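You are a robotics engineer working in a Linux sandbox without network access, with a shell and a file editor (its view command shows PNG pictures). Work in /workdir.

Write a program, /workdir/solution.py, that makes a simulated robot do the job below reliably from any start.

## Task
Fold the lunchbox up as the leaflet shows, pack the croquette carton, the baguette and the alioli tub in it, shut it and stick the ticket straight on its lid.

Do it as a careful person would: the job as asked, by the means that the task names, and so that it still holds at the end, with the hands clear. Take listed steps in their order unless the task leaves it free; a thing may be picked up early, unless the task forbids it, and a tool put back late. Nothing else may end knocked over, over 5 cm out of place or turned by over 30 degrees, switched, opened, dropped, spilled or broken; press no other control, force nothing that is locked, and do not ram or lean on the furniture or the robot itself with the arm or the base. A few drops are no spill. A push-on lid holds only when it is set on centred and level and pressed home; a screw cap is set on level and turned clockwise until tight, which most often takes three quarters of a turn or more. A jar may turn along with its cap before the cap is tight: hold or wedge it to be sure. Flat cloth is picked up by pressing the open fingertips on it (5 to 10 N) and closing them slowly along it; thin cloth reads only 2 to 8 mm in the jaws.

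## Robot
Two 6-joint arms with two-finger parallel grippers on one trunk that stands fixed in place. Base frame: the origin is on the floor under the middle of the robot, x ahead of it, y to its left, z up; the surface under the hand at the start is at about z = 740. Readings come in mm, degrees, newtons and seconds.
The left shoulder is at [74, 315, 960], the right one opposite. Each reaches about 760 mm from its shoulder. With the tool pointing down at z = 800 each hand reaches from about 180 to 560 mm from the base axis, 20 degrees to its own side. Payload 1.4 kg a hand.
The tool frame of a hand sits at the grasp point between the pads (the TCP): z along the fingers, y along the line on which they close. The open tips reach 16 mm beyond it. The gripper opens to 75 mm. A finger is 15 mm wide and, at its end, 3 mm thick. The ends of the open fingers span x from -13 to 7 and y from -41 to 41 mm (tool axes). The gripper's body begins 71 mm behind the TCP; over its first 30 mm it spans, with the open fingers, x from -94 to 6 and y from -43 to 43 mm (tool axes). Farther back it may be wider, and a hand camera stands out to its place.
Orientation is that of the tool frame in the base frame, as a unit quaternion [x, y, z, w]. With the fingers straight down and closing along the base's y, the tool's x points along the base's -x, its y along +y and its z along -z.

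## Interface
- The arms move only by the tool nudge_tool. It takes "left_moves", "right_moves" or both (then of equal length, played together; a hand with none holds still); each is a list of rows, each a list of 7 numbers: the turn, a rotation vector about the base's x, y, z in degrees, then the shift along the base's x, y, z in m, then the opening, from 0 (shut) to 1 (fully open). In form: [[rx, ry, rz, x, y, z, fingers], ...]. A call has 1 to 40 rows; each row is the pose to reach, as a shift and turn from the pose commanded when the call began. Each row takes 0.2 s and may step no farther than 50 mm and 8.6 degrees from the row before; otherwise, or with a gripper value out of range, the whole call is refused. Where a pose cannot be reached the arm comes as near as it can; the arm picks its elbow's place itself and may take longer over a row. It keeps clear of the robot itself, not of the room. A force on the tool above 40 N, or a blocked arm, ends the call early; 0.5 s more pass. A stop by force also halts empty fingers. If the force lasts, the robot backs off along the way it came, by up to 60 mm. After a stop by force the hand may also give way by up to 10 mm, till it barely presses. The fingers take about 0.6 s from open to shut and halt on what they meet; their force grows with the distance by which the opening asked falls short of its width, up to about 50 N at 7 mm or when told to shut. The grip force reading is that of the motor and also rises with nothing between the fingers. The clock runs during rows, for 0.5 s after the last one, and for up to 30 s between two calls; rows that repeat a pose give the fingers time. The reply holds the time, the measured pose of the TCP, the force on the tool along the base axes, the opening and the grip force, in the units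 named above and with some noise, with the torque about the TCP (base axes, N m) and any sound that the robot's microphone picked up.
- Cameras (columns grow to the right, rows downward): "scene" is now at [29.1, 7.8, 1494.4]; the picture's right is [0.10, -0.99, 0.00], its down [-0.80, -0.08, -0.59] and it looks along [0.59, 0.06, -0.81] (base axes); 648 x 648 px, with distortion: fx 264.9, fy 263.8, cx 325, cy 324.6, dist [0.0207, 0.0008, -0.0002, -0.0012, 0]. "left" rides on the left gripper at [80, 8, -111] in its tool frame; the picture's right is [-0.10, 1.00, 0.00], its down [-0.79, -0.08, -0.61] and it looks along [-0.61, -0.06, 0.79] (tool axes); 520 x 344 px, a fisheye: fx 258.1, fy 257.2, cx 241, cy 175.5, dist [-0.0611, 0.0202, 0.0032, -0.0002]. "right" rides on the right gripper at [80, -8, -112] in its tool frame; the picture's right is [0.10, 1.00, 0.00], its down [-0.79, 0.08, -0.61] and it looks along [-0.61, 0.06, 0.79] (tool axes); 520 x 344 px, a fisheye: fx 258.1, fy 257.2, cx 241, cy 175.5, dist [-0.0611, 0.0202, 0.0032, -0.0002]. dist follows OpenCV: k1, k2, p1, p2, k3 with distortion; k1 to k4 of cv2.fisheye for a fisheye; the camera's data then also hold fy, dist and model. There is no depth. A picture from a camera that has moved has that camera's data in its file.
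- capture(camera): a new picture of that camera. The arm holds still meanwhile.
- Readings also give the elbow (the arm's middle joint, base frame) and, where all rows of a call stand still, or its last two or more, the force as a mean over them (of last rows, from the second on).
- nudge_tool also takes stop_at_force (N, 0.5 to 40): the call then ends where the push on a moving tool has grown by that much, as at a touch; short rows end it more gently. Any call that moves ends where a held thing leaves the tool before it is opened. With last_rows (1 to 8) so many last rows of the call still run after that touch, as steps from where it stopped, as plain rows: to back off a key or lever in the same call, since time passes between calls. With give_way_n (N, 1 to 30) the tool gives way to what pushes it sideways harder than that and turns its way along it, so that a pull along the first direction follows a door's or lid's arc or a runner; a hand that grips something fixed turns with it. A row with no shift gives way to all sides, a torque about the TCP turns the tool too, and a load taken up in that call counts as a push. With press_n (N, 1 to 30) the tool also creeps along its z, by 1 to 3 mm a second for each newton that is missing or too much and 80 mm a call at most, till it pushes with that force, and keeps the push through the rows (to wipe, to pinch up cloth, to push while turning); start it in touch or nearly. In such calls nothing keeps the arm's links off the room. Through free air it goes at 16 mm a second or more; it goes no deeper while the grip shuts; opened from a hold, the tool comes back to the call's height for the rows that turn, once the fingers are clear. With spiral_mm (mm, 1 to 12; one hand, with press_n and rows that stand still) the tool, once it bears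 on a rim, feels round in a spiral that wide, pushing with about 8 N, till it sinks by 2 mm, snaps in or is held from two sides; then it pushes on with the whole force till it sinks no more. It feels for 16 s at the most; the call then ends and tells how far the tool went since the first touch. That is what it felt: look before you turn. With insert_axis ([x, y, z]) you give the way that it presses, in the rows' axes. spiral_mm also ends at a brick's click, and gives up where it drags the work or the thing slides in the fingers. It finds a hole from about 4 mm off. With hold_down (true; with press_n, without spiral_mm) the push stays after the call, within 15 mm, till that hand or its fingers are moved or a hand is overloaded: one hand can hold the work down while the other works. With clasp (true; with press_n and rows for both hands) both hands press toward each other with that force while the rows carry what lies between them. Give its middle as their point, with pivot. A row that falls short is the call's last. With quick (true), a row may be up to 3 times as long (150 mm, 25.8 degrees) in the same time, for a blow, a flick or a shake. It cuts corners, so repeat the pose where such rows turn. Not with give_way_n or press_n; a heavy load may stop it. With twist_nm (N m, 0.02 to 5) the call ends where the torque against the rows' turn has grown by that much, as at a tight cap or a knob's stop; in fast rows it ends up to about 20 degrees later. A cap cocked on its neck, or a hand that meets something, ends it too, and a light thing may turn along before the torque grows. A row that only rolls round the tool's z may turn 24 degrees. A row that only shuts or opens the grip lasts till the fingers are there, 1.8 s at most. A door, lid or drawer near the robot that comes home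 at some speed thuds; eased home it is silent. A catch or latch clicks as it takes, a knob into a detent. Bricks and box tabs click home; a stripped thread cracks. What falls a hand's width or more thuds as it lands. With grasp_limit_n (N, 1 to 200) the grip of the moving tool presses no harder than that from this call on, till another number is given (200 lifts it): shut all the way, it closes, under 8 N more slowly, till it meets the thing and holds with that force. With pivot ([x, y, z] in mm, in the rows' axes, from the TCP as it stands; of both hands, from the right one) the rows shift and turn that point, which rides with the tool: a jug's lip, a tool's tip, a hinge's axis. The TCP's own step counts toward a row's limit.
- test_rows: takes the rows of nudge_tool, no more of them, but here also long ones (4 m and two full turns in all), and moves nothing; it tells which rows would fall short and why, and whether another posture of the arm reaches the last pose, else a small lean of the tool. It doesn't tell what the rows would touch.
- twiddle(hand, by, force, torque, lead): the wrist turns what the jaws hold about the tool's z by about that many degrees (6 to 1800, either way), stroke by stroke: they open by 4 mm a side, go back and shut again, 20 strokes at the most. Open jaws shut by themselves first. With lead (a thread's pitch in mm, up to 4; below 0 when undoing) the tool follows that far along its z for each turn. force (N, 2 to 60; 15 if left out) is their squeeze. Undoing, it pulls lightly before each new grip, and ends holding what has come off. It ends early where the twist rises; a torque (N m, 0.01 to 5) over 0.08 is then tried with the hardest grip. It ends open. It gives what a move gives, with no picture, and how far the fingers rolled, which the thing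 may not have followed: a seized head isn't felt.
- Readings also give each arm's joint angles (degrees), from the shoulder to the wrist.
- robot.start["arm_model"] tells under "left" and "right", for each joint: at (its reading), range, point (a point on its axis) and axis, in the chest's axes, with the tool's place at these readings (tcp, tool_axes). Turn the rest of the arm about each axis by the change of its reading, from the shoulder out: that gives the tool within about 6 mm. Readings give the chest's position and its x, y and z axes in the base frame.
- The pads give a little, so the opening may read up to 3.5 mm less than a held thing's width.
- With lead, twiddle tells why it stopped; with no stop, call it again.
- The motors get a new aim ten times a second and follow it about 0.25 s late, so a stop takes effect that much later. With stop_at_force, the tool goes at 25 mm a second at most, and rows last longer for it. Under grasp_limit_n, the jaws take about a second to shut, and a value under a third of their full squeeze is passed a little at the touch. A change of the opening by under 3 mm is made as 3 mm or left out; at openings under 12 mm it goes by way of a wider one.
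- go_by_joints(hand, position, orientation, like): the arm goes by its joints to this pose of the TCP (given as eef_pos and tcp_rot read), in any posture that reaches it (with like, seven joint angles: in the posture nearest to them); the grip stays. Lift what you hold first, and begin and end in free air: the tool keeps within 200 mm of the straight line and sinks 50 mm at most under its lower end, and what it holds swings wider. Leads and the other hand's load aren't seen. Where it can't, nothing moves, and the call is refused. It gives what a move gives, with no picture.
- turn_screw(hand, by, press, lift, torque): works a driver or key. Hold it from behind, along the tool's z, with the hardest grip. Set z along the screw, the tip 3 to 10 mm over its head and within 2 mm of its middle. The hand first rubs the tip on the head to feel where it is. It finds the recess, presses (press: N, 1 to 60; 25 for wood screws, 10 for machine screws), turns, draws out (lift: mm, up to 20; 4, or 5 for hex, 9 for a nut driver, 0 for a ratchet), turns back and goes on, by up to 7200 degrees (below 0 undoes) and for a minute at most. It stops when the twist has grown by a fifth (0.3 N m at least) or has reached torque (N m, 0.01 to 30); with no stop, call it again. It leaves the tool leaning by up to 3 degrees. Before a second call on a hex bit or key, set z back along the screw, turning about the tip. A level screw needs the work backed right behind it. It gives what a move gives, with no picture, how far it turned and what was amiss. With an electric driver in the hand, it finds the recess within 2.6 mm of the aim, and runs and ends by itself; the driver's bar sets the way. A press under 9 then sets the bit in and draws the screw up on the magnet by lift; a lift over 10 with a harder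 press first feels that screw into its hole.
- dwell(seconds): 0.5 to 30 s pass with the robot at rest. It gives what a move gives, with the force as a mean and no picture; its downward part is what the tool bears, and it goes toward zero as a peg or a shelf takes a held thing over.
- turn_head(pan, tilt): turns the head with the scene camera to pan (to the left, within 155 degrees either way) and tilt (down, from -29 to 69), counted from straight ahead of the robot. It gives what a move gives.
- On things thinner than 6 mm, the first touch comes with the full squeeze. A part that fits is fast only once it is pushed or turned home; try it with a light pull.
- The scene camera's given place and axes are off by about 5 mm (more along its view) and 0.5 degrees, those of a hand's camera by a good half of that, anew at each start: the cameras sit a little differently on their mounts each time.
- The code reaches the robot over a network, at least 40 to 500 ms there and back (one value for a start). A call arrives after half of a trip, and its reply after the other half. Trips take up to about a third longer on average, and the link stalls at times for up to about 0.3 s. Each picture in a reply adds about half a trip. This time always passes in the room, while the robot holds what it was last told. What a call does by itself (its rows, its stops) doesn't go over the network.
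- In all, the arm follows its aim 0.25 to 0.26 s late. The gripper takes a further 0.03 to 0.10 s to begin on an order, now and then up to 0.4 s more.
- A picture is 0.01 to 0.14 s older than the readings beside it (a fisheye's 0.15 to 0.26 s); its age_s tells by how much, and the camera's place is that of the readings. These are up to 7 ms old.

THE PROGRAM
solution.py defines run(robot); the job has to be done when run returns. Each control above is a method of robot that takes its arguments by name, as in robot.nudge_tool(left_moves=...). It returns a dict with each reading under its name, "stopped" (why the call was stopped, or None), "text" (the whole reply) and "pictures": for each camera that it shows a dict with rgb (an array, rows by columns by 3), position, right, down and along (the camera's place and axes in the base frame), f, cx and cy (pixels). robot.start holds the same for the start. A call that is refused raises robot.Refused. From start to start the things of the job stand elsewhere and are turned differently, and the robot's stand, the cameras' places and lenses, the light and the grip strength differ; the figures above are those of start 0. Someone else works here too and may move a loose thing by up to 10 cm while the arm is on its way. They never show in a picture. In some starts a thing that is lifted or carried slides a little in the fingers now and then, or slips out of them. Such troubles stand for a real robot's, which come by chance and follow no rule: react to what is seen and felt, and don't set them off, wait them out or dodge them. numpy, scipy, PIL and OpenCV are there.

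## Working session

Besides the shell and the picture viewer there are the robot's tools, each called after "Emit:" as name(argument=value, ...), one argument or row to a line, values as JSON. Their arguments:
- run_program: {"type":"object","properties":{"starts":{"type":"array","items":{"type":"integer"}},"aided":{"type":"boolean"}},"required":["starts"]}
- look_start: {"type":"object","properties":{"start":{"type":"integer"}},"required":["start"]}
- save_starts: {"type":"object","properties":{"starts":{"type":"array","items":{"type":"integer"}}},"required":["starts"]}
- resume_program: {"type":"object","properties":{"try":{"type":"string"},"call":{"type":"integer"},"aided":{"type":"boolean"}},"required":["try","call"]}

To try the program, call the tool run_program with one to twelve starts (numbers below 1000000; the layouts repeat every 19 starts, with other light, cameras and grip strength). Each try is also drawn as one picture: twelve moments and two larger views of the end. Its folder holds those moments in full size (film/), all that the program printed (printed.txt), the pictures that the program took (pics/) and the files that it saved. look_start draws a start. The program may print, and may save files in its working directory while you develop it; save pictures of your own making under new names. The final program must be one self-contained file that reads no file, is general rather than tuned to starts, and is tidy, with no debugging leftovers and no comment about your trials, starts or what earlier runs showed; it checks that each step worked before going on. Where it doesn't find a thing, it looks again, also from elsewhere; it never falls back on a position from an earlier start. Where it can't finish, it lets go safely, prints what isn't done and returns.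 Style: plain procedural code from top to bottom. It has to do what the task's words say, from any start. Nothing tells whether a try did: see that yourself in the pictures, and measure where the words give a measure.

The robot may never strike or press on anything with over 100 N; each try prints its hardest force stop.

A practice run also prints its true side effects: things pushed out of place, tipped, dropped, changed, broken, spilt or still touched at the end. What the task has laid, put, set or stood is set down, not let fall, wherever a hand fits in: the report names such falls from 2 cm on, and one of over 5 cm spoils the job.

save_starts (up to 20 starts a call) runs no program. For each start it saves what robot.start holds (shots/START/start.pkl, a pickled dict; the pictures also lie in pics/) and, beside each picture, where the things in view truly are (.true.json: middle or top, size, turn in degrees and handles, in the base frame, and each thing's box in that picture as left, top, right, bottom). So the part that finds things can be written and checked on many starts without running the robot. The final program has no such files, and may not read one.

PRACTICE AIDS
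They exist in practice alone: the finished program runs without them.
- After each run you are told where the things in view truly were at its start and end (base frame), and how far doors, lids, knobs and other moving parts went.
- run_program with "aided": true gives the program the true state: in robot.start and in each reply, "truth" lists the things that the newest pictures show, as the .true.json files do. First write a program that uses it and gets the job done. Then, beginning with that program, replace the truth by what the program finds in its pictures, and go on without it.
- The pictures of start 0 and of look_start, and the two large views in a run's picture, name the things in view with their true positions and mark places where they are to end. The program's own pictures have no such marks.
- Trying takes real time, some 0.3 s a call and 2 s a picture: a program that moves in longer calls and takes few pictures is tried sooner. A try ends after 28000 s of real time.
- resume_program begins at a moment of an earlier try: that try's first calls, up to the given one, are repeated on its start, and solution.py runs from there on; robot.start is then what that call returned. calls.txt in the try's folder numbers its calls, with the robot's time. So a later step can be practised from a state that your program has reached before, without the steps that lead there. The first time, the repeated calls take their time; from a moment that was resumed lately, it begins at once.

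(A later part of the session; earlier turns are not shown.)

```bash
cd /workdir && cat src/a_motion.py
```

```text
"""Folds the lunchbox, packs it, shuts it and sticks the ticket on its lid. Units: mm, degrees, newtons."""
import re

import cv2
import numpy as np
from scipy.ndimage import map_coordinates
from scipy.spatial.transform import Rotation

HANDS = ("left", "right")
SIDE = {"left": 1, "right": -1}
OTHER = {"left": "right", "right": "left"}
TABLE = 740.0
UP = np.array([0.0, 0.0, 1.0])
DOWN = np.diag([-1.0, 1.0, -1.0])

# What is known so far: the arms, the cameras, the box with its folds, and the other things.
S = {}


class Trouble(Exception):
    """A step did not go as it should."""


# ---------------------------------------------------------------- geometry

def vec(*v):
    return np.array(v, float)


def sin(a):
    return np.sin(np.radians(a))


def cos(a):
    return np.cos(np.radians(a))


def norm(v):
    return np.linalg.norm(v, axis=-1)


def unit(v):
    return v / (norm(v)[..., None] + 1e-9)


def rot(v):
    return cv2.Rodrigues(np.radians(np.asarray(v, float)))[0]


def rotvec(R):
    return np.degrees(Rotation.from_matrix(R).as_rotvec())


def turned(yaw):
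    return rot([0, 0, yaw])


def heading(v):
    return np.degrees(np.arctan2(v[1], v[0]))


def wrapped(angle, period=360):
    return (angle + period / 2) % period - period / 2


def cross(a, b):
    return a[..., [1, 2, 0]] * b[..., [2, 0, 1]] - a[..., [2, 0, 1]] * b[..., [1, 2, 0]]


# ---------------------------------------------------------------- the arms

JOINTS = [0, 1, 3, 4, 5, 6]
STIFFNESS = vec(80, 80, 80, 10, 10, 10)
FRICTION = vec(0.4, -0.11, -0.1, 0.25, 0.64, 0.64)
FRICTION_GROWTH = vec(0, 0.00343, 0.00373, 0.0091, 0.0032, 0)
SAG = vec(0, 0.13, 0.15, 0, 0, 0)
FLEX = vec(0, 0.0003, 0.0002, 0.0021, 0.002, 0.01)
TIP = vec(1, 0, 14.5)

# An arm's calibration: joint offsets, turn and shift of its camera, turn and shift of its shoulder.
USUAL_CALIBRATION = vec(0, 0.85, -0.1, 0, 0, 0, 0, 0, 0, 0, 0, -2.5, 0, -0.8, 0, 0, 0, 0)
CALIBRATION_SPREAD = vec(0.4, 0.4, 0.5, 3, 3, 3, 0.25, 0.25, 0.25, 3, 3, 2.5, 0.4, 0.4, 0.7, 12, 9, 4)


def setup(robot):
    S.update(robot=robot, last=robot.start, clicks=0, braced={}, folds={}, things={}, scene=dict(calibration=np.zeros(6)))
    chest = UP * round(robot.start["chest position"][2])
    for hand in HANDS:
        model, picture = robot.start["arm_model"][hand], robot.start["pictures"][hand]
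        S[hand] = dict(at=np.array(model["at"])[JOINTS], limits=np.array(model["range"])[JOINTS],
                       points=np.array(model["point"])[JOINTS] + chest, axes=unit(np.array(model["axis"])[JOINTS]),
                       tcp=model["tcp"] + chest, tool=Rotation.from_matrix(np.array(model["tool_axes"]).T).as_matrix(),
                       calibration=USUAL_CALIBRATION, gap=min(75.0, robot.start[hand + "_finger_gap"]), extra=np.zeros(3))
        read_joints(hand)
        forget_aim(hand)
        p, R = chain(hand, S[hand]["q"])[:2]
        S[hand]["mount"] = (R.T @ (picture["position"] - p), R.T @ camera_axes(picture))


def camera_axes(picture):
    return Rotation.from_matrix(np.c_[picture["right"], picture["down"], picture["along"]]).as_matrix()


def chain(hand, q):
    """The TCP, the tool's axes and the joints' points and axes, as the robot reckons them."""
    arm = S[hand]
    R, t, points, axes = np.eye(3), np.zeros(3), np.empty((6, 3)), np.empty((6, 3))
    for i in range(6):
        points[i], axes[i] = R @ arm["points"][i] + t, R @ arm["axes"][i]
        R = R @ rot(arm["axes"][i] * (q[i] - arm["at"][i]))
        t = points[i] - R @ arm["points"][i]
    return R @ arm["tcp"] + t, R @ arm["tool"], points, axes


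def true_chain(hand, q, calibration=None):
    """The same as they really are, with the point between the fingertips in place of the TCP."""
    c = S[hand]["calibration"] if calibration is None else calibration
    _, R, points, axes = chain(hand, q)
    flex = -FLEX * cross(axes, points[5] + R @ [30, 0, 70] - points)[:, 2]
    p, R, points, axes = chain(hand, q + c[:6] + flex)
    B = rot(c[12:15])
    t = points[0] + c[15:] - B @ points[0]
    return B @ (p + R @ TIP) + t, B @ R, points @ B.T + t, axes @ B.T


def solve(hand, p, R, q, model=true_chain):
    """The joint angles near q for a pose, and by how much they miss it."""
    limits = S[hand]["limits"]
    for _ in range(50):
        now, R_now, points, axes = model(hand, q)
        error = np.r_[p - now, 150 * cv2.Rodrigues(R @ R_now.T)[0].ravel()]
        if norm(error) < 0.02:
            break
        J = np.r_[cross(axes, now - points).T, 150 * axes.T]
        step = np.degrees(np.linalg.solve(J.T @ J + 30 * np.eye(6), J.T @ error))
        q = np.clip(q + step * min(1, 15 / np.abs(step).max()), limits[:, 0] + 2, limits[:, 1] - 2)
    return q, norm(error)


def read_joints(hand):
    q = np.array(S["last"][hand + "_joint angles"])[JOINTS]
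    S[hand]["q"] = solve(hand, np.array(S["last"][hand + "_eef_pos"]), chain(hand, q)[1], q, chain)[0]


def forget_aim(hand):
    S[hand].update(aim=S[hand]["q"], goal=S[hand]["q"], force=np.zeros(6))


def tip_pose(hand):
    return true_chain(hand, S[hand]["q"])[:2]


def goal_pose(hand):
    return true_chain(hand, S[hand]["goal"])[:2]


def gap_of(hand):
    return S["last"][hand + "_finger_gap"]


def take(reply):
    S["last"] = reply
    S["clicks"] += sum(line.count("click") for line in reply["text"].split("\n") if line.startswith("heard"))
    for hand in HANDS:
        read_joints(hand)
    return reply


def short_rows(rows):
    """Rows of joint aims, with more put between them where one would be too long."""
    out = [{hand: (S[hand]["aim"], None) for hand in rows[0]}]
    for row in rows:
        before, parts = out[-1], 1
        for hand in row:
            (p0, R0), (p1, R1) = chain(hand, before[hand][0])[:2], chain(hand, row[hand][0])[:2]
            parts = max(parts, int(norm(p1 - p0) / 46) + 1, int(norm(rotvec(R1 @ R0.T)) / 8.2) + 1)
        for k in np.arange(1, parts + 1) / parts:
            out.append({hand: (before[hand][0] * (1 - k) + q * k, gap) for hand, (q, gap) in row.items()})
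    return out[1:]


def aim_anew(hand):
    """Gives the arm a known aim again after a row has fallen short."""
    for shift in (0, 8, 20):
        p, R = chain(hand, S[hand]["q"])[:2]
        p = p + shift * vec(1, SIDE[hand] / 2, 0.5)
        try:
            take(S["robot"].go_by_joints(hand=hand, position=p.tolist(), orientation=Rotation.from_matrix(R).as_quat().tolist()))
        except S["robot"].Refused:
            continue
        forget_aim(hand)
        S[hand]["aim"] = solve(hand, p, R, S[hand]["q"], chain)[0]
        return
    forget_aim(hand)


def send(aims, **options):
    """Plays each hand's list of (joint aim, gap)."""
    rows = [{hand: a[min(i, len(a) - 1)] for hand, a in aims.items()} for i in range(max(map(len, aims.values())))]
    while rows:
        rows, moves = short_rows(rows), {}
        part = rows[:40]
        for hand in part[0]:
            p0, R0 = chain(hand, S[hand]["aim"])[:2]
            poses = [(*chain(hand, row[hand][0])[:2], row[hand][1]) for row in part]
            moves[hand + "_moves"] = [np.r_[rotvec(R @ R0.T), (p - p0) / 1000, np.clip(gap / 75, 0, 1)].tolist() for p, R, gap in poses]
        reply = take(S["robot"].nudge_tool(**moves, **options))
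        for hand in part[0]:
            S[hand]["aim"], S[hand]["gap"] = part[-1][hand]
        if not reply["stopped"]:
            rows = rows[40:]
            for hand in HANDS:
                if hand + " hand out of reach" in reply["text"]:
                    aim_anew(hand)
        elif "left the tool" in reply["text"]:
            row = int(re.search(r"stopped\D*(\d+)", reply["text"]).group(1))
            rows = [{**{hand: (S[hand]["aim"], S[hand]["gap"]) for hand in HANDS}, **r} for r in rows[min(row, len(part)) - 1:]]
            for hand in HANDS:
                S[hand]["aim"] = S[hand]["q"]
        else:
            for hand in HANDS:
                forget_aim(hand)
            raise Trouble("a hand was stopped on its way")


def way(p=None, R=None, gap=None, force=(0, 0, 0), torque=(0, 0, 0), lever=0.0, speed=150.0, rows=1):
    """A waypoint for the fingertips. The force is to act so far along the tool's y; None keeps what is."""
    return dict(p=p, R=R, gap=gap, force=vec(*force), torque=vec(*torque), lever=lever, speed=speed, rows=rows)


def trace(hand, ways):
    """The joint angles, gap and wrench for each row along the ways."""
    q, gap, wrench = S[hand]["goal"], S[hand]["gap"], S[hand]["force"]
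    p, R = goal_pose(hand)
    steps = []
    for w in ways:
        p1, R1, gap = (old if w[key] is None else w[key] for key, old in (("p", p), ("R", R), ("gap", gap)))
        wrench1 = np.r_[w["force"], cross(w["lever"] * R1[:, 1], w["force"]) + 1000 * w["torque"]]
        turn = rotvec(R1 @ R.T)
        count = int(np.ceil(max(w["rows"], norm(p1 - p) / (0.2 * w["speed"]), norm(turn) / min(6.5, 2 + 0.04 * w["speed"]))))
        for k in np.arange(1, count + 1) / count:
            q, miss = solve(hand, p + (p1 - p) * k, rot(turn * k) @ R, q)
            if miss > 15:
                raise Trouble("a place is out of reach")
            steps.append((q, gap, wrench + (wrench1 - wrench) * k))
        p, R, wrench = p1, R1, wrench1
    return steps


def push_offset(hand, q, wrench):
    """How far the soft joints have to be aimed beyond q to exert the wrench."""
    p, _, points, axes = true_chain(hand, q)
    return np.degrees((cross(axes, p - points) @ wrench[:3] + axes @ wrench[3:]) / 1000 / STIFFNESS)


def dead_band(hand, q):
    """How far each joint's aim has to lead before the joint moves; it grows with the weight that the joint bears."""
    _, R, points, axes = chain(hand, q)
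    levers = points[4] - points
    levers[4] = points[5] + 100 * R[:, 2] - points[4]
    return FRICTION + FRICTION_GROWTH * np.abs(cross(axes, levers)[:, 2])


def compensate(hand, steps):
    before, limits, aims = S[hand]["q"], S[hand]["limits"], []
    for q, gap, wrench in steps:
        push, band = push_offset(hand, q, wrench), dead_band(hand, q)
        side = np.clip((q - before) / 0.06, -1, 1)
        side = np.where((np.abs(push) > 0.5 * band) & (np.abs(q - before) <= 0.15), np.sign(push), side)
        aims.append((np.clip(q + push + side * band - SAG, limits[:, 0] + 0.5, limits[:, 1] - 0.5), gap))
        before = q
    return aims


def move(ways, squeeze=None):
    """Takes each hand along its ways; squeeze limits the grip from now on."""
    steps = {hand: trace(hand, w) for hand, w in ways.items()}
    aims, S["braced"] = S["braced"], {}
    for hand in steps:
        aims[hand] = compensate(hand, steps[hand])
        S[hand]["goal"], _, S[hand]["force"] = steps[hand][-1]
    send(aims, **({"grasp_limit_n": squeeze} if squeeze else {}))


def go(hand, *ways, squeeze=None):
    move({hand: ways}, squeeze)


def settle(hand, tolerance=1.0):
    """Corrects the aim until the fingertips are at their goal."""
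    arm = S[hand]
    for _ in range(4):
        if norm(tip_pose(hand)[0] - goal_pose(hand)[0]) <= tolerance:
            return
        error, lead, band = arm["goal"] - arm["q"], arm["aim"] - arm["q"], dead_band(hand, arm["q"])
        pulling = (np.sign(lead) == np.sign(error)) & (np.abs(lead) > 0.6 * band)
        aim = np.where(pulling, arm["aim"] + error, arm["goal"] + 0.9 * np.sign(error) * band - SAG)
        send({hand: [(np.where(np.abs(error) > 0.07, aim, arm["q"] + 0.5 * lead), arm["gap"])]})


def relax(hand):
    """Takes all push off the hand where it stands."""
    S[hand].update(goal=S[hand]["q"], force=np.zeros(6))
    send({hand: [(S[hand]["q"], S[hand]["gap"])] * 2})


def brace(hand, point, force=(0, 0, 0), torque=(0, 0, 0)):
    """Has the hand bear this load as well, from the other hand's next move on."""
    arm, force = S[hand], vec(*force)
    wrench = arm["force"] + np.r_[force, cross(point - goal_pose(hand)[0], force) + 1000 * vec(*torque)]
    S["braced"] = {hand: [(arm["goal"] + push_offset(hand, arm["goal"], wrench) - SAG, arm["gap"])]}


def follow(hand, *ways, limit=5.0, stride=12.0, braced=False):
    """Goes along the ways in short calls, and after each adds the push that it takes to keep the fingertips on them."""
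    arm = S[hand]
    extra = arm["extra"] * np.any(arm["force"])
    for w in ways:
        (p0, R0), gap0, force0 = goal_pose(hand), arm["gap"], arm["force"][:3] - extra
        turn = rotvec(w["R"] @ R0.T)
        count = int(np.ceil(max(1, (norm(w["p"] - p0) + abs(w["gap"] - gap0) / 2) / stride)))
        for k in np.arange(1, count + 1) / count:
            part = dict(w, p=p0 + (w["p"] - p0) * k, R=rot(turn * k) @ R0, gap=gap0 + (w["gap"] - gap0) * k,
                        force=force0 + (w["force"] - force0) * k + extra)
            if braced:
                brace(OTHER[hand], part["p"], -part["force"])
            go(hand, part, dict(part, rows=1))
            p, _, points, axes = true_chain(hand, arm["q"])
            levers = cross(axes, p - points)
            extra = extra + 0.7 * np.linalg.solve(levers.T @ (levers / STIFFNESS[:, None]) / 1000, part["p"] - p)
            arm["extra"] = extra = unit(extra) * min(limit, norm(extra))


def bearing(hand, p):
    return heading(S[hand]["points"][0] - p) % 360


def attitude(camera, swing=0.0, tilt=0.0):
    """The tool with its camera toward that azimuth, swung toward the camera and tilted toward a finger."""
    return turned(camera - 180) @ rot([tilt, 0, 0]) @ rot([0, -swing, 0]) @ DOWN


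def wrist_turn(hand, p, R):
    return wrapped(heading(cross(UP, R[:, 1])) - bearing(hand, p))


def posture(hand, p, R):
    """The joint angles for a pose that is well within reach, or None."""
    q, miss = solve(hand, p, R, vec(bearing(hand, p) - 180, 30, 90, 20, 90, -wrist_turn(hand, p, R)))
    return q if miss < 1 and q[2] > 28 and abs(q[3]) < 80 and abs(q[5]) < 111 else None


def hover(hand, p, R=None, gap=None, speed=250):
    """A way to p in free air, with the tool leant toward the shoulder as far as it takes to get there."""
    R = goal_pose(hand)[1] if R is None else R
    axis = unit(cross(UP, S[hand]["points"][0] - p))
    lean = next((a for a in range(0, 61, 4) if posture(hand, p, rot(a * axis) @ R) is not None), 0)
    return way(p, rot(lean * axis) @ R, gap, speed=speed)


def travel(hand, p, R, gap=None, speed=220):
    """Ways through free air that turn the wrist the way round that its range allows."""
    p0, R0 = goal_pose(hand)
    turn0, turn1 = wrist_turn(hand, p0, R0), wrist_turn(hand, p, R)
    lean0, lean1 = attitude(bearing(hand, p0) + turn0).T @ R0, attitude(bearing(hand, p) + turn1).T @ R
    ways = []
    for k in (0.25, 0.5, 0.75, 1):
        between = p0 + (p - p0) * k
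        upright = attitude(bearing(hand, between) + turn0 + (turn1 - turn0) * k)
        ways.append(hover(hand, between, upright @ rot(k * rotvec(lean1 @ lean0.T)) @ lean0, gap, speed))
    return ways


def above(p, height):
    return vec(p[0], p[1], TABLE + height)


def lift(hand, height=130):
    p = goal_pose(hand)[0]
    go(hand, way(p + 15 * UP, speed=50), hover(hand, above(p, height)))


def park(*hands):
    """Takes the hands up and aside, out of the scene camera's view of the table."""
    ways = {}
    for hand in hands:
        p, home = goal_pose(hand)[0], vec(250, SIDE[hand] * 430, 980)
        if norm(p - home) > 5:
            ways[hand] = [hover(hand, above(p, max(p[2] - TABLE, 160))), way(home, attitude(180, 5), speed=250), way(gap=75, rows=2)]
    if ways:
        move(ways, 200)
```

```bash
cd /workdir && cat src/b_model.py src/c_sight.py
```

```text
# ---------------------------------------------------------------- the lunchbox
# Its frame: u toward the lid, v to the left, z up from the table. A fold is 0 when flat and 90 when done.

def mirrored(half):
    return [(u, -v) for u, v in half[::-1]]


def make_panels():
    """Each panel's parent, a point on its crease, the crease's direction and its outline in the flat blank."""
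    panels = {}
    for name, parent, u, half in (
            ("base", None, 0, [(-61.5, 103.2), (61.5, 103.2)]),
            ("front", "base", -61.5, [(-113.5, 0.01), (-116.5, 7.5), (-124, 11), (-124, 99.8), (-61.5, 99.8)]),
            ("back", "base", 61.5, [(61.5, 99.8), (124.5, 99.8)]),
            ("lid", "back", 124.5, [(124.5, 91.7), (244.5, 91.7)]),
            ("tuck", "lid", 244.5, [(244.5, 87.2), (281, 87), (291, 83.5), (298.3, 76), (301, 66)])):
        panels[name] = (parent, vec(u, 0, 1.5), vec(0, -np.sign(u), 0), half + mirrored(half))
    ear = [(65, 99.8), (65, 152.8), (69, 156.8), (106.6, 156.8), (120.4, 134), (122.5, 99.8)]
    for hand, side in SIDE.items():
        for name, parent, v, outline in (
                ("front ear", "front", 99.8, [(-u, v) for u, v in ear[::-1]]),
                ("back ear", "back", 99.8, ear),
                ("outer", "base", 103.2, [(-62.5, 103.2), (-62.5, 166.3), (62.5, 166.3), (62.5, 103.2)]),
                ("top", hand + " outer", 166.3, [(-59, 166.3), (-59, 173.1), (59, 173.1), (59, 166.3)]),
                ("inner", hand + " top", 173.1, [(-58.3, 173.1), (-55.8, 234.3), (55.8, 234.3), (58.3, 173.1)]),
                ("wing", "lid", 91.7, [(127, 91.7), (130.6, 105.3), (140.3, 119.6), (156.4, 133), (178.6, 145.7), (219.7, 145.7), (238, 91.7)])):
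            panels[hand + " " + name] = (parent, vec(0, side * v, 1.5), vec(side, 0, 0), outline if side > 0 else mirrored(outline))
    return panels


def rim(outline, step):
    """Points along an outline, and the outward direction at each."""
    corners = np.c_[outline, np.zeros(len(outline))]
    sense = np.sign(cross(corners, np.roll(corners, -1, 0))[:, 2].sum())
    points, outward = [], []
    for a, b in zip(corners, np.roll(corners, -1, 0)):
        count = int(round(norm(b - a) / step))
        points += [a + (b - a) * (k + 0.5) / count for k in range(count)]
        outward += [sense * cross(unit(b - a), UP)] * count
    return np.array(points), np.array(outward)


def make_chart():
    """The number of the panel at each half millimetre of the flat blank."""
    chart = np.full((1280, 1280), 255, np.uint8)
    for number, panel in enumerate(PANELS.values()):
        cv2.fillPoly(chart, [np.int32((np.array(panel[3]) + 320) * 32)], number, shift=4)
    return chart


PANELS = make_panels()
RIMS = [rim(panel[3], 6) for panel in PANELS.values()]
CHART = make_chart()


def panel_frames(box, folds):
    """For each panel the turn and shift that take it from the flat blank to where it is."""
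    frames = {"base": (turned(box[2]), vec(box[0], box[1], TABLE))}
    for name, (parent, crease, axis, _) in PANELS.items():
        if parent:
            (R0, t0), R = frames[parent], rot(axis * folds.get(name, 0.0))
            frames[name] = (R0 @ R, t0 + R0 @ (crease - R @ crease))
    return list(frames.values())


def box_rims(frames):
    return np.concatenate([(points + 1.5 * UP) @ R.T + t for (points, _), (R, t) in zip(RIMS, frames)])


def first_hit(frames, eye, directions):
    """How far each ray from the eye goes before it meets a panel, and that panel's number."""
    depth, panel = np.full(len(directions), np.inf), np.full(len(directions), -1)
    for number, (R, t) in enumerate(frames):
        origin, d = (eye - t) @ R, directions @ R
        reach = (1.5 - origin[2]) / (d[:, 2] + 1e-12)
        cell = np.clip((origin[:2] + reach[:, None] * d[:, :2] + 320) * 2 + 0.5, 0, 1279).astype(int)
        hit = (CHART[cell[:, 1], cell[:, 0]] == number) & (reach > 0) & (reach < depth)
        depth[hit], panel[hit] = reach[hit], number
    return depth, panel


def along(*direction):
    return turned(S["box"][2]) @ vec(*direction)


def at(u, v, z):
    return above(S["box"], 0) + along(u, v, z)


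def in_box(p):
    return (p - at(0, 0, 0)) @ turned(S["box"][2])


def held(camera, swing=0.0, tilt=0.0):
    return attitude(S["box"][2] + camera, swing, tilt)


def fold(name):
    return S["folds"].get(name, 0.0)


# ---------------------------------------------------------------- seeing

def project(view, points, pose=None):
    p, R = pose or view["pose"]
    x, y, z = ((points - p) @ R).T
    k = view["dist"]
    if view["model"] == "fisheye":
        r = np.hypot(x, y) + 1e-9
        angle = np.arctan2(r, z)
        scale = angle * np.polyval([*k[::-1], 1], angle ** 2) / r
        x, y = x * scale, y * scale
    else:
        x, y = x / np.maximum(z, 1), y / np.maximum(z, 1)
        r2 = x * x + y * y
        scale = np.polyval([k[4], k[1], k[0], 1], np.minimum(r2, 4)) + 2 * k[2] * y + 2 * k[3] * x
        x, y = x * scale + k[3] * r2, y * scale + k[2] * r2
    return np.c_[view["f"] * x + view["cx"], view["fy"] * y + view["cy"]]


def camera_pose(view, calibration=None):
    camera = view["camera"]
    c = S[camera]["calibration"] if calibration is None else calibration
    if camera == "scene":
        return view["position"] + view["axes"] @ c[3:], view["axes"] @ rot(c[:3])
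    (p, R), (shift, turn) = true_chain(camera, view["q"], c)[:2], S[camera]["mount"]
    return p + R @ (shift - TIP + c[9:12]), R @ rot(c[6:9]) @ turn


def block(low, high, count=4):
    return np.stack(np.meshgrid(*np.linspace(low, high, count).T), -1).reshape(-1, 3)


def robot_parts(camera):
    """Clouds of points whose hulls cover the robot."""
    parts = []
    for hand in HANDS:
        p, R, joints, _ = true_chain(hand, S[hand]["q"])
        half, rail = gap_of(hand) / 2, max(45, gap_of(hand) / 2 + 18)
        finger = np.concatenate([block((max(z - 19, -80), half, z), (7, half + min(8 - 0.3 * z, 24), z), 2) for z in np.linspace(-70, 16, 7)])
        shapes = [finger, finger * [1, -1, 1], block((-96, -rail, -100), (7, rail, -69))]
        if hand != camera:
            shapes += [block((-76, -32, -240), (-12, 32, -85)), block((-10, -10, -132), (75, 10, -108)), block((70, -26, -136), (106, 26, -100))]
            parts += [np.concatenate([block(q - 42, q + 42, 2) for q in np.linspace(joints[i], joints[i + 1], 5)]) for i in (1, 2, 3)]
        parts += [(shape - TIP) @ R.T + p for shape in shapes]
    return parts + [block((-100, y, 850), (160, y + 100, 868)) for y in range(-500, 500, 100)]


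def snap(camera):
    """A picture, with its camera's pose, how light and how card-coloured it is, and what the robot hides."""
    view = dict(S["robot"].capture(camera=camera)["pictures"][camera], camera=camera, q=S[camera].get("q"))
    view["axes"] = camera_axes(view)
    view["pose"] = eye, axes = camera_pose(view)
    red, green, blue = np.log(cv2.GaussianBlur(view["rgb"].astype(np.float32), (0, 0), 0.7) + 3).transpose(2, 0, 1)
    hidden = cv2.morphologyEx(np.uint8(view["rgb"].max(2) < 20), cv2.MORPH_OPEN, np.ones((5, 5)))
    for part in robot_parts(camera):
        part = part[unit(part - eye) @ axes[:, 2] > 0.2]
        if len(part) > 2:
            cv2.fillConvexPoly(hidden, cv2.convexHull(np.int32(project(view, part).round())), 1)
    view.update(light=green, tone=green - blue - 0.45 * (red - green), hidden=cv2.dilate(hidden, np.ones((9, 9) if camera in HANDS else (3, 3))))
    return view


def sample(image, pixels, outside=0.0):
    return map_coordinates(image, [pixels[..., 1], pixels[..., 0]], order=int(image.dtype != np.uint8), cval=outside)


def plan_view(view, key, low, high, height, step):
    """The picture laid on a level plane, its rows along x and its columns along y, and where it is clear."""
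    x, y = np.meshgrid(np.arange(low[0], high[0], step), np.arange(low[1], high[1], step), indexing="ij")
    pixels = project(view, np.c_[x.ravel(), y.ravel(), np.full(x.size, TABLE + height)]).reshape(*x.shape, 2)
    return sample(view[key], pixels), 1 - sample(view["hidden"], pixels, 1).astype(np.float32)


def find_steps(view, key, pixels, normals, reach, least, either=False):
    """For each pixel, how far along its normal the picture falls off, and whether it does so clearly."""
    offsets = np.arange(-reach - 3, reach + 3.1, 0.5)
    line = pixels[:, None] + offsets[:, None] * normals[:, None]
    beside = (normals[:, ::-1] * [1, -1])[:, None]
    profile = sum(sample(view[key], line + k * beside) for k in (-1, 0, 1)) / 3
    clear = sample(view["hidden"], line, 1) == 0
    fall = (profile[:, :-6] - profile[:, 6:]) * (clear[:, :-6] & clear[:, 6:])
    fall, offsets = np.abs(fall) if either else fall, offsets[3:-3]
    best = np.argmax((np.minimum(fall, 2 * least + 0.2 * fall) * np.exp(-0.35 * (offsets / reach) ** 2))[:, 3:-3], 1) + 3
    near = np.take_along_axis(fall, best[:, None] + np.arange(-3, 4), 1)
    weights = np.maximum(near - 0.6 * near[:, 3:4], 0) + 1e-9
    shown = clear[:, clear.shape[1] // 2]
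    return offsets[best] + 0.5 * weights @ np.arange(-3, 4) / weights.sum(1), (near[:, 3] > least) & shown, shown


def picture_normals(view, points, tangents, outward, pose=None):
    pixels = project(view, points, pose)
    normals = unit(project(view, points + tangents, pose) - pixels)[:, ::-1] * [1, -1]
    return pixels, normals * np.sign(((project(view, points + outward, pose) - pixels) * normals).sum(1))[:, None]


def match_box(view, pose, frames, reach):
    """Pairs the rims that stand out against the background with the steps in colour near them."""
    points = box_rims(frames)
    outward = np.concatenate([o @ R.T for (_, o), (R, _) in zip(RIMS, frames)])
    faces = np.concatenate([np.tile(R[:, 2], (len(o), 1)) for (_, o), (R, _) in zip(RIMS, frames)])
    tangents = cross(faces, outward)
    away = unit(cross(unit(points - pose[0]), tangents))
    away *= np.sign((away * outward).sum(1))[:, None]
    thickness = 1.5 * faces * np.clip(5 * (faces * away).sum(1), -1, 1)[:, None]
    free = (points - pose[0]) @ pose[1][:, 2] > 30
    for beyond in (2.5, 7):
        free &= first_hit(frames, pose[0], points + beyond * away - pose[0])[1] < 0
    index = np.flatnonzero(free)
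    pixels, normals = picture_normals(view, (points + thickness)[index], tangents[index], away[index], pose)
    offsets, found, shown = find_steps(view, "tone", pixels, normals, reach, 0.045)
    return dict(index=index[found], thickness=thickness[index[found]], normals=normals[found],
                pixels=(pixels + (offsets[:, None] + 0.25) * normals)[found], shown=shown.sum())


def box_errors(view, pose, points, match):
    return ((project(view, points[match["index"]] + match["thickness"], pose) - match["pixels"]) * match["normals"]).sum(1)


def improve(errors, x, spread, scale):
    """Two robust least-squares steps for unknowns x that are thought to lie within spread of zero."""
    for _ in range(2):
        e = errors(x)
        J = np.array([(errors(x + d) - e) / 0.01 for d in 0.01 * np.eye(len(x))])
        weighted = J * 0.15 / (scale ** 2 + e ** 2)
        x = x - np.linalg.solve(weighted @ J.T + np.diag(spread ** -2.0), weighted @ e + x / spread ** 2)
    return x


def search_box(view, yaws):
    """The place on the whole table where the box, folded as it is thought to be, fits the card's colour best."""
    low, step = vec(-150, -650), 5
    tone, clear = plan_view(view, "tone", low, (1100, 650), 0, step)
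    tone = np.minimum(tone, 0.36) * clear
    cells = np.stack(np.meshgrid(np.arange(-220, 380, step), np.arange(-300, 300, step), 0, indexing="ij"), -1)[:, :, 0]
    rays = (cells + above(S["box"], 0) - view["pose"][0]).reshape(-1, 3)
    best = (0, S["box"])
    for yaw in yaws:
        frames = panel_frames(vec(*S["box"][:2], yaw), S["folds"])
        inside = np.float32(first_hit(frames, view["pose"][0], rays)[1] >= 0).reshape(cells.shape[:2])
        score = 0
        for sign, band in ((1, inside - cv2.erode(inside, np.ones((15, 15)))), (-1, cv2.dilate(inside, np.ones((9, 9))) - inside)):
            count = cv2.matchTemplate(clear, band, cv2.TM_CCORR)
            score = score + sign * cv2.matchTemplate(tone, band, cv2.TM_CCORR) / (count + 1) - (count < 0.5 * band.sum())
        if score.max() > best[0]:
            best = (score.max(), vec(*(low - cells[0, 0, :2] + step * np.array(np.unravel_index(score.argmax(), score.shape))), yaw))
    return best[1]


def calibrate_scene():
    """Finds the flat blank, and by its outline how the scene camera sits."""
    S["box"] = vec(350, 0, 0)
    view = snap("scene")
    box, x = search_box(view, range(-48, 49, 3)), np.zeros(9)

    def errors(x):
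        return box_errors(view, camera_pose(view, x[3:]), box_rims(panel_frames(box + x[:3], {})), match)

    for reach in (6, 4, 2, 2):
        match = match_box(view, camera_pose(view, x[3:]), panel_frames(box + x[:3], {}), reach)
        x = improve(errors, x, vec(50, 50, 10, 0.4, 0.4, 0.4, 3, 3, 8), max(0.5, reach / 6))
    S["box"], S["scene"]["calibration"] = box + x[:3], x[3:]
    if (np.abs(errors(x)) < 1).sum() < max(100, 0.6 * match["shown"]):
        raise Trouble("the flat lunchbox was not found")


# Places from which a hand looks at the blank: ahead, to its own side, height, turn, swing and tilt.
TOUR = [(-30, 200, 200, 20, 20, 0), (-30, 120, 190, 0, 5, 0), (-40, 0, 110, 0, 0, 0), (10, -30, 130, 0, 30, 12), (0, 60, 120, -40, 15, 0),
        (70, 90, 110, 0, 0, -20), (-20, 100, 130, 0, 40, 0), (-40, 70, 100, 90, 0, 0), (-20, 10, 130, 90, 0, 55), (-40, 50, 130, 90, 25, -25),
        (20, 110, 150, 90, 42, 0), (130, 260, 170, 80, 10, 45), (60, 340, 170, 70, 30, 0), (-60, 280, 160, 50, 10, 0)]


def fit_arm(hand, views):
    frames, x = panel_frames(S["box"], {}), np.zeros(18)
    points = box_rims(frames)

    def errors(x):
        return np.concatenate([box_errors(v, camera_pose(v, USUAL_CALIBRATION + x), points, m) for v, m in zip(views, matches)])

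    for reach in (40, 30, 20, 12, 6, 3, 3):
        matches = [match_box(v, camera_pose(v, USUAL_CALIBRATION + x), frames, reach) for v in views]
        x = improve(errors, x, CALIBRATION_SPREAD, max(0.7, reach / 6))
    if (np.abs(errors(x)) < 1).sum() < 0.5 * sum(m["shown"] for m in matches):
        raise Trouble("the pictures of the " + hand + " hand do not fit the flat lunchbox")
    S[hand]["calibration"] = USUAL_CALIBRATION + x
    probe("arm", hand, x.round(1), (np.abs(errors(x)) < 1).sum(), sum(m["shown"] for m in matches))
```

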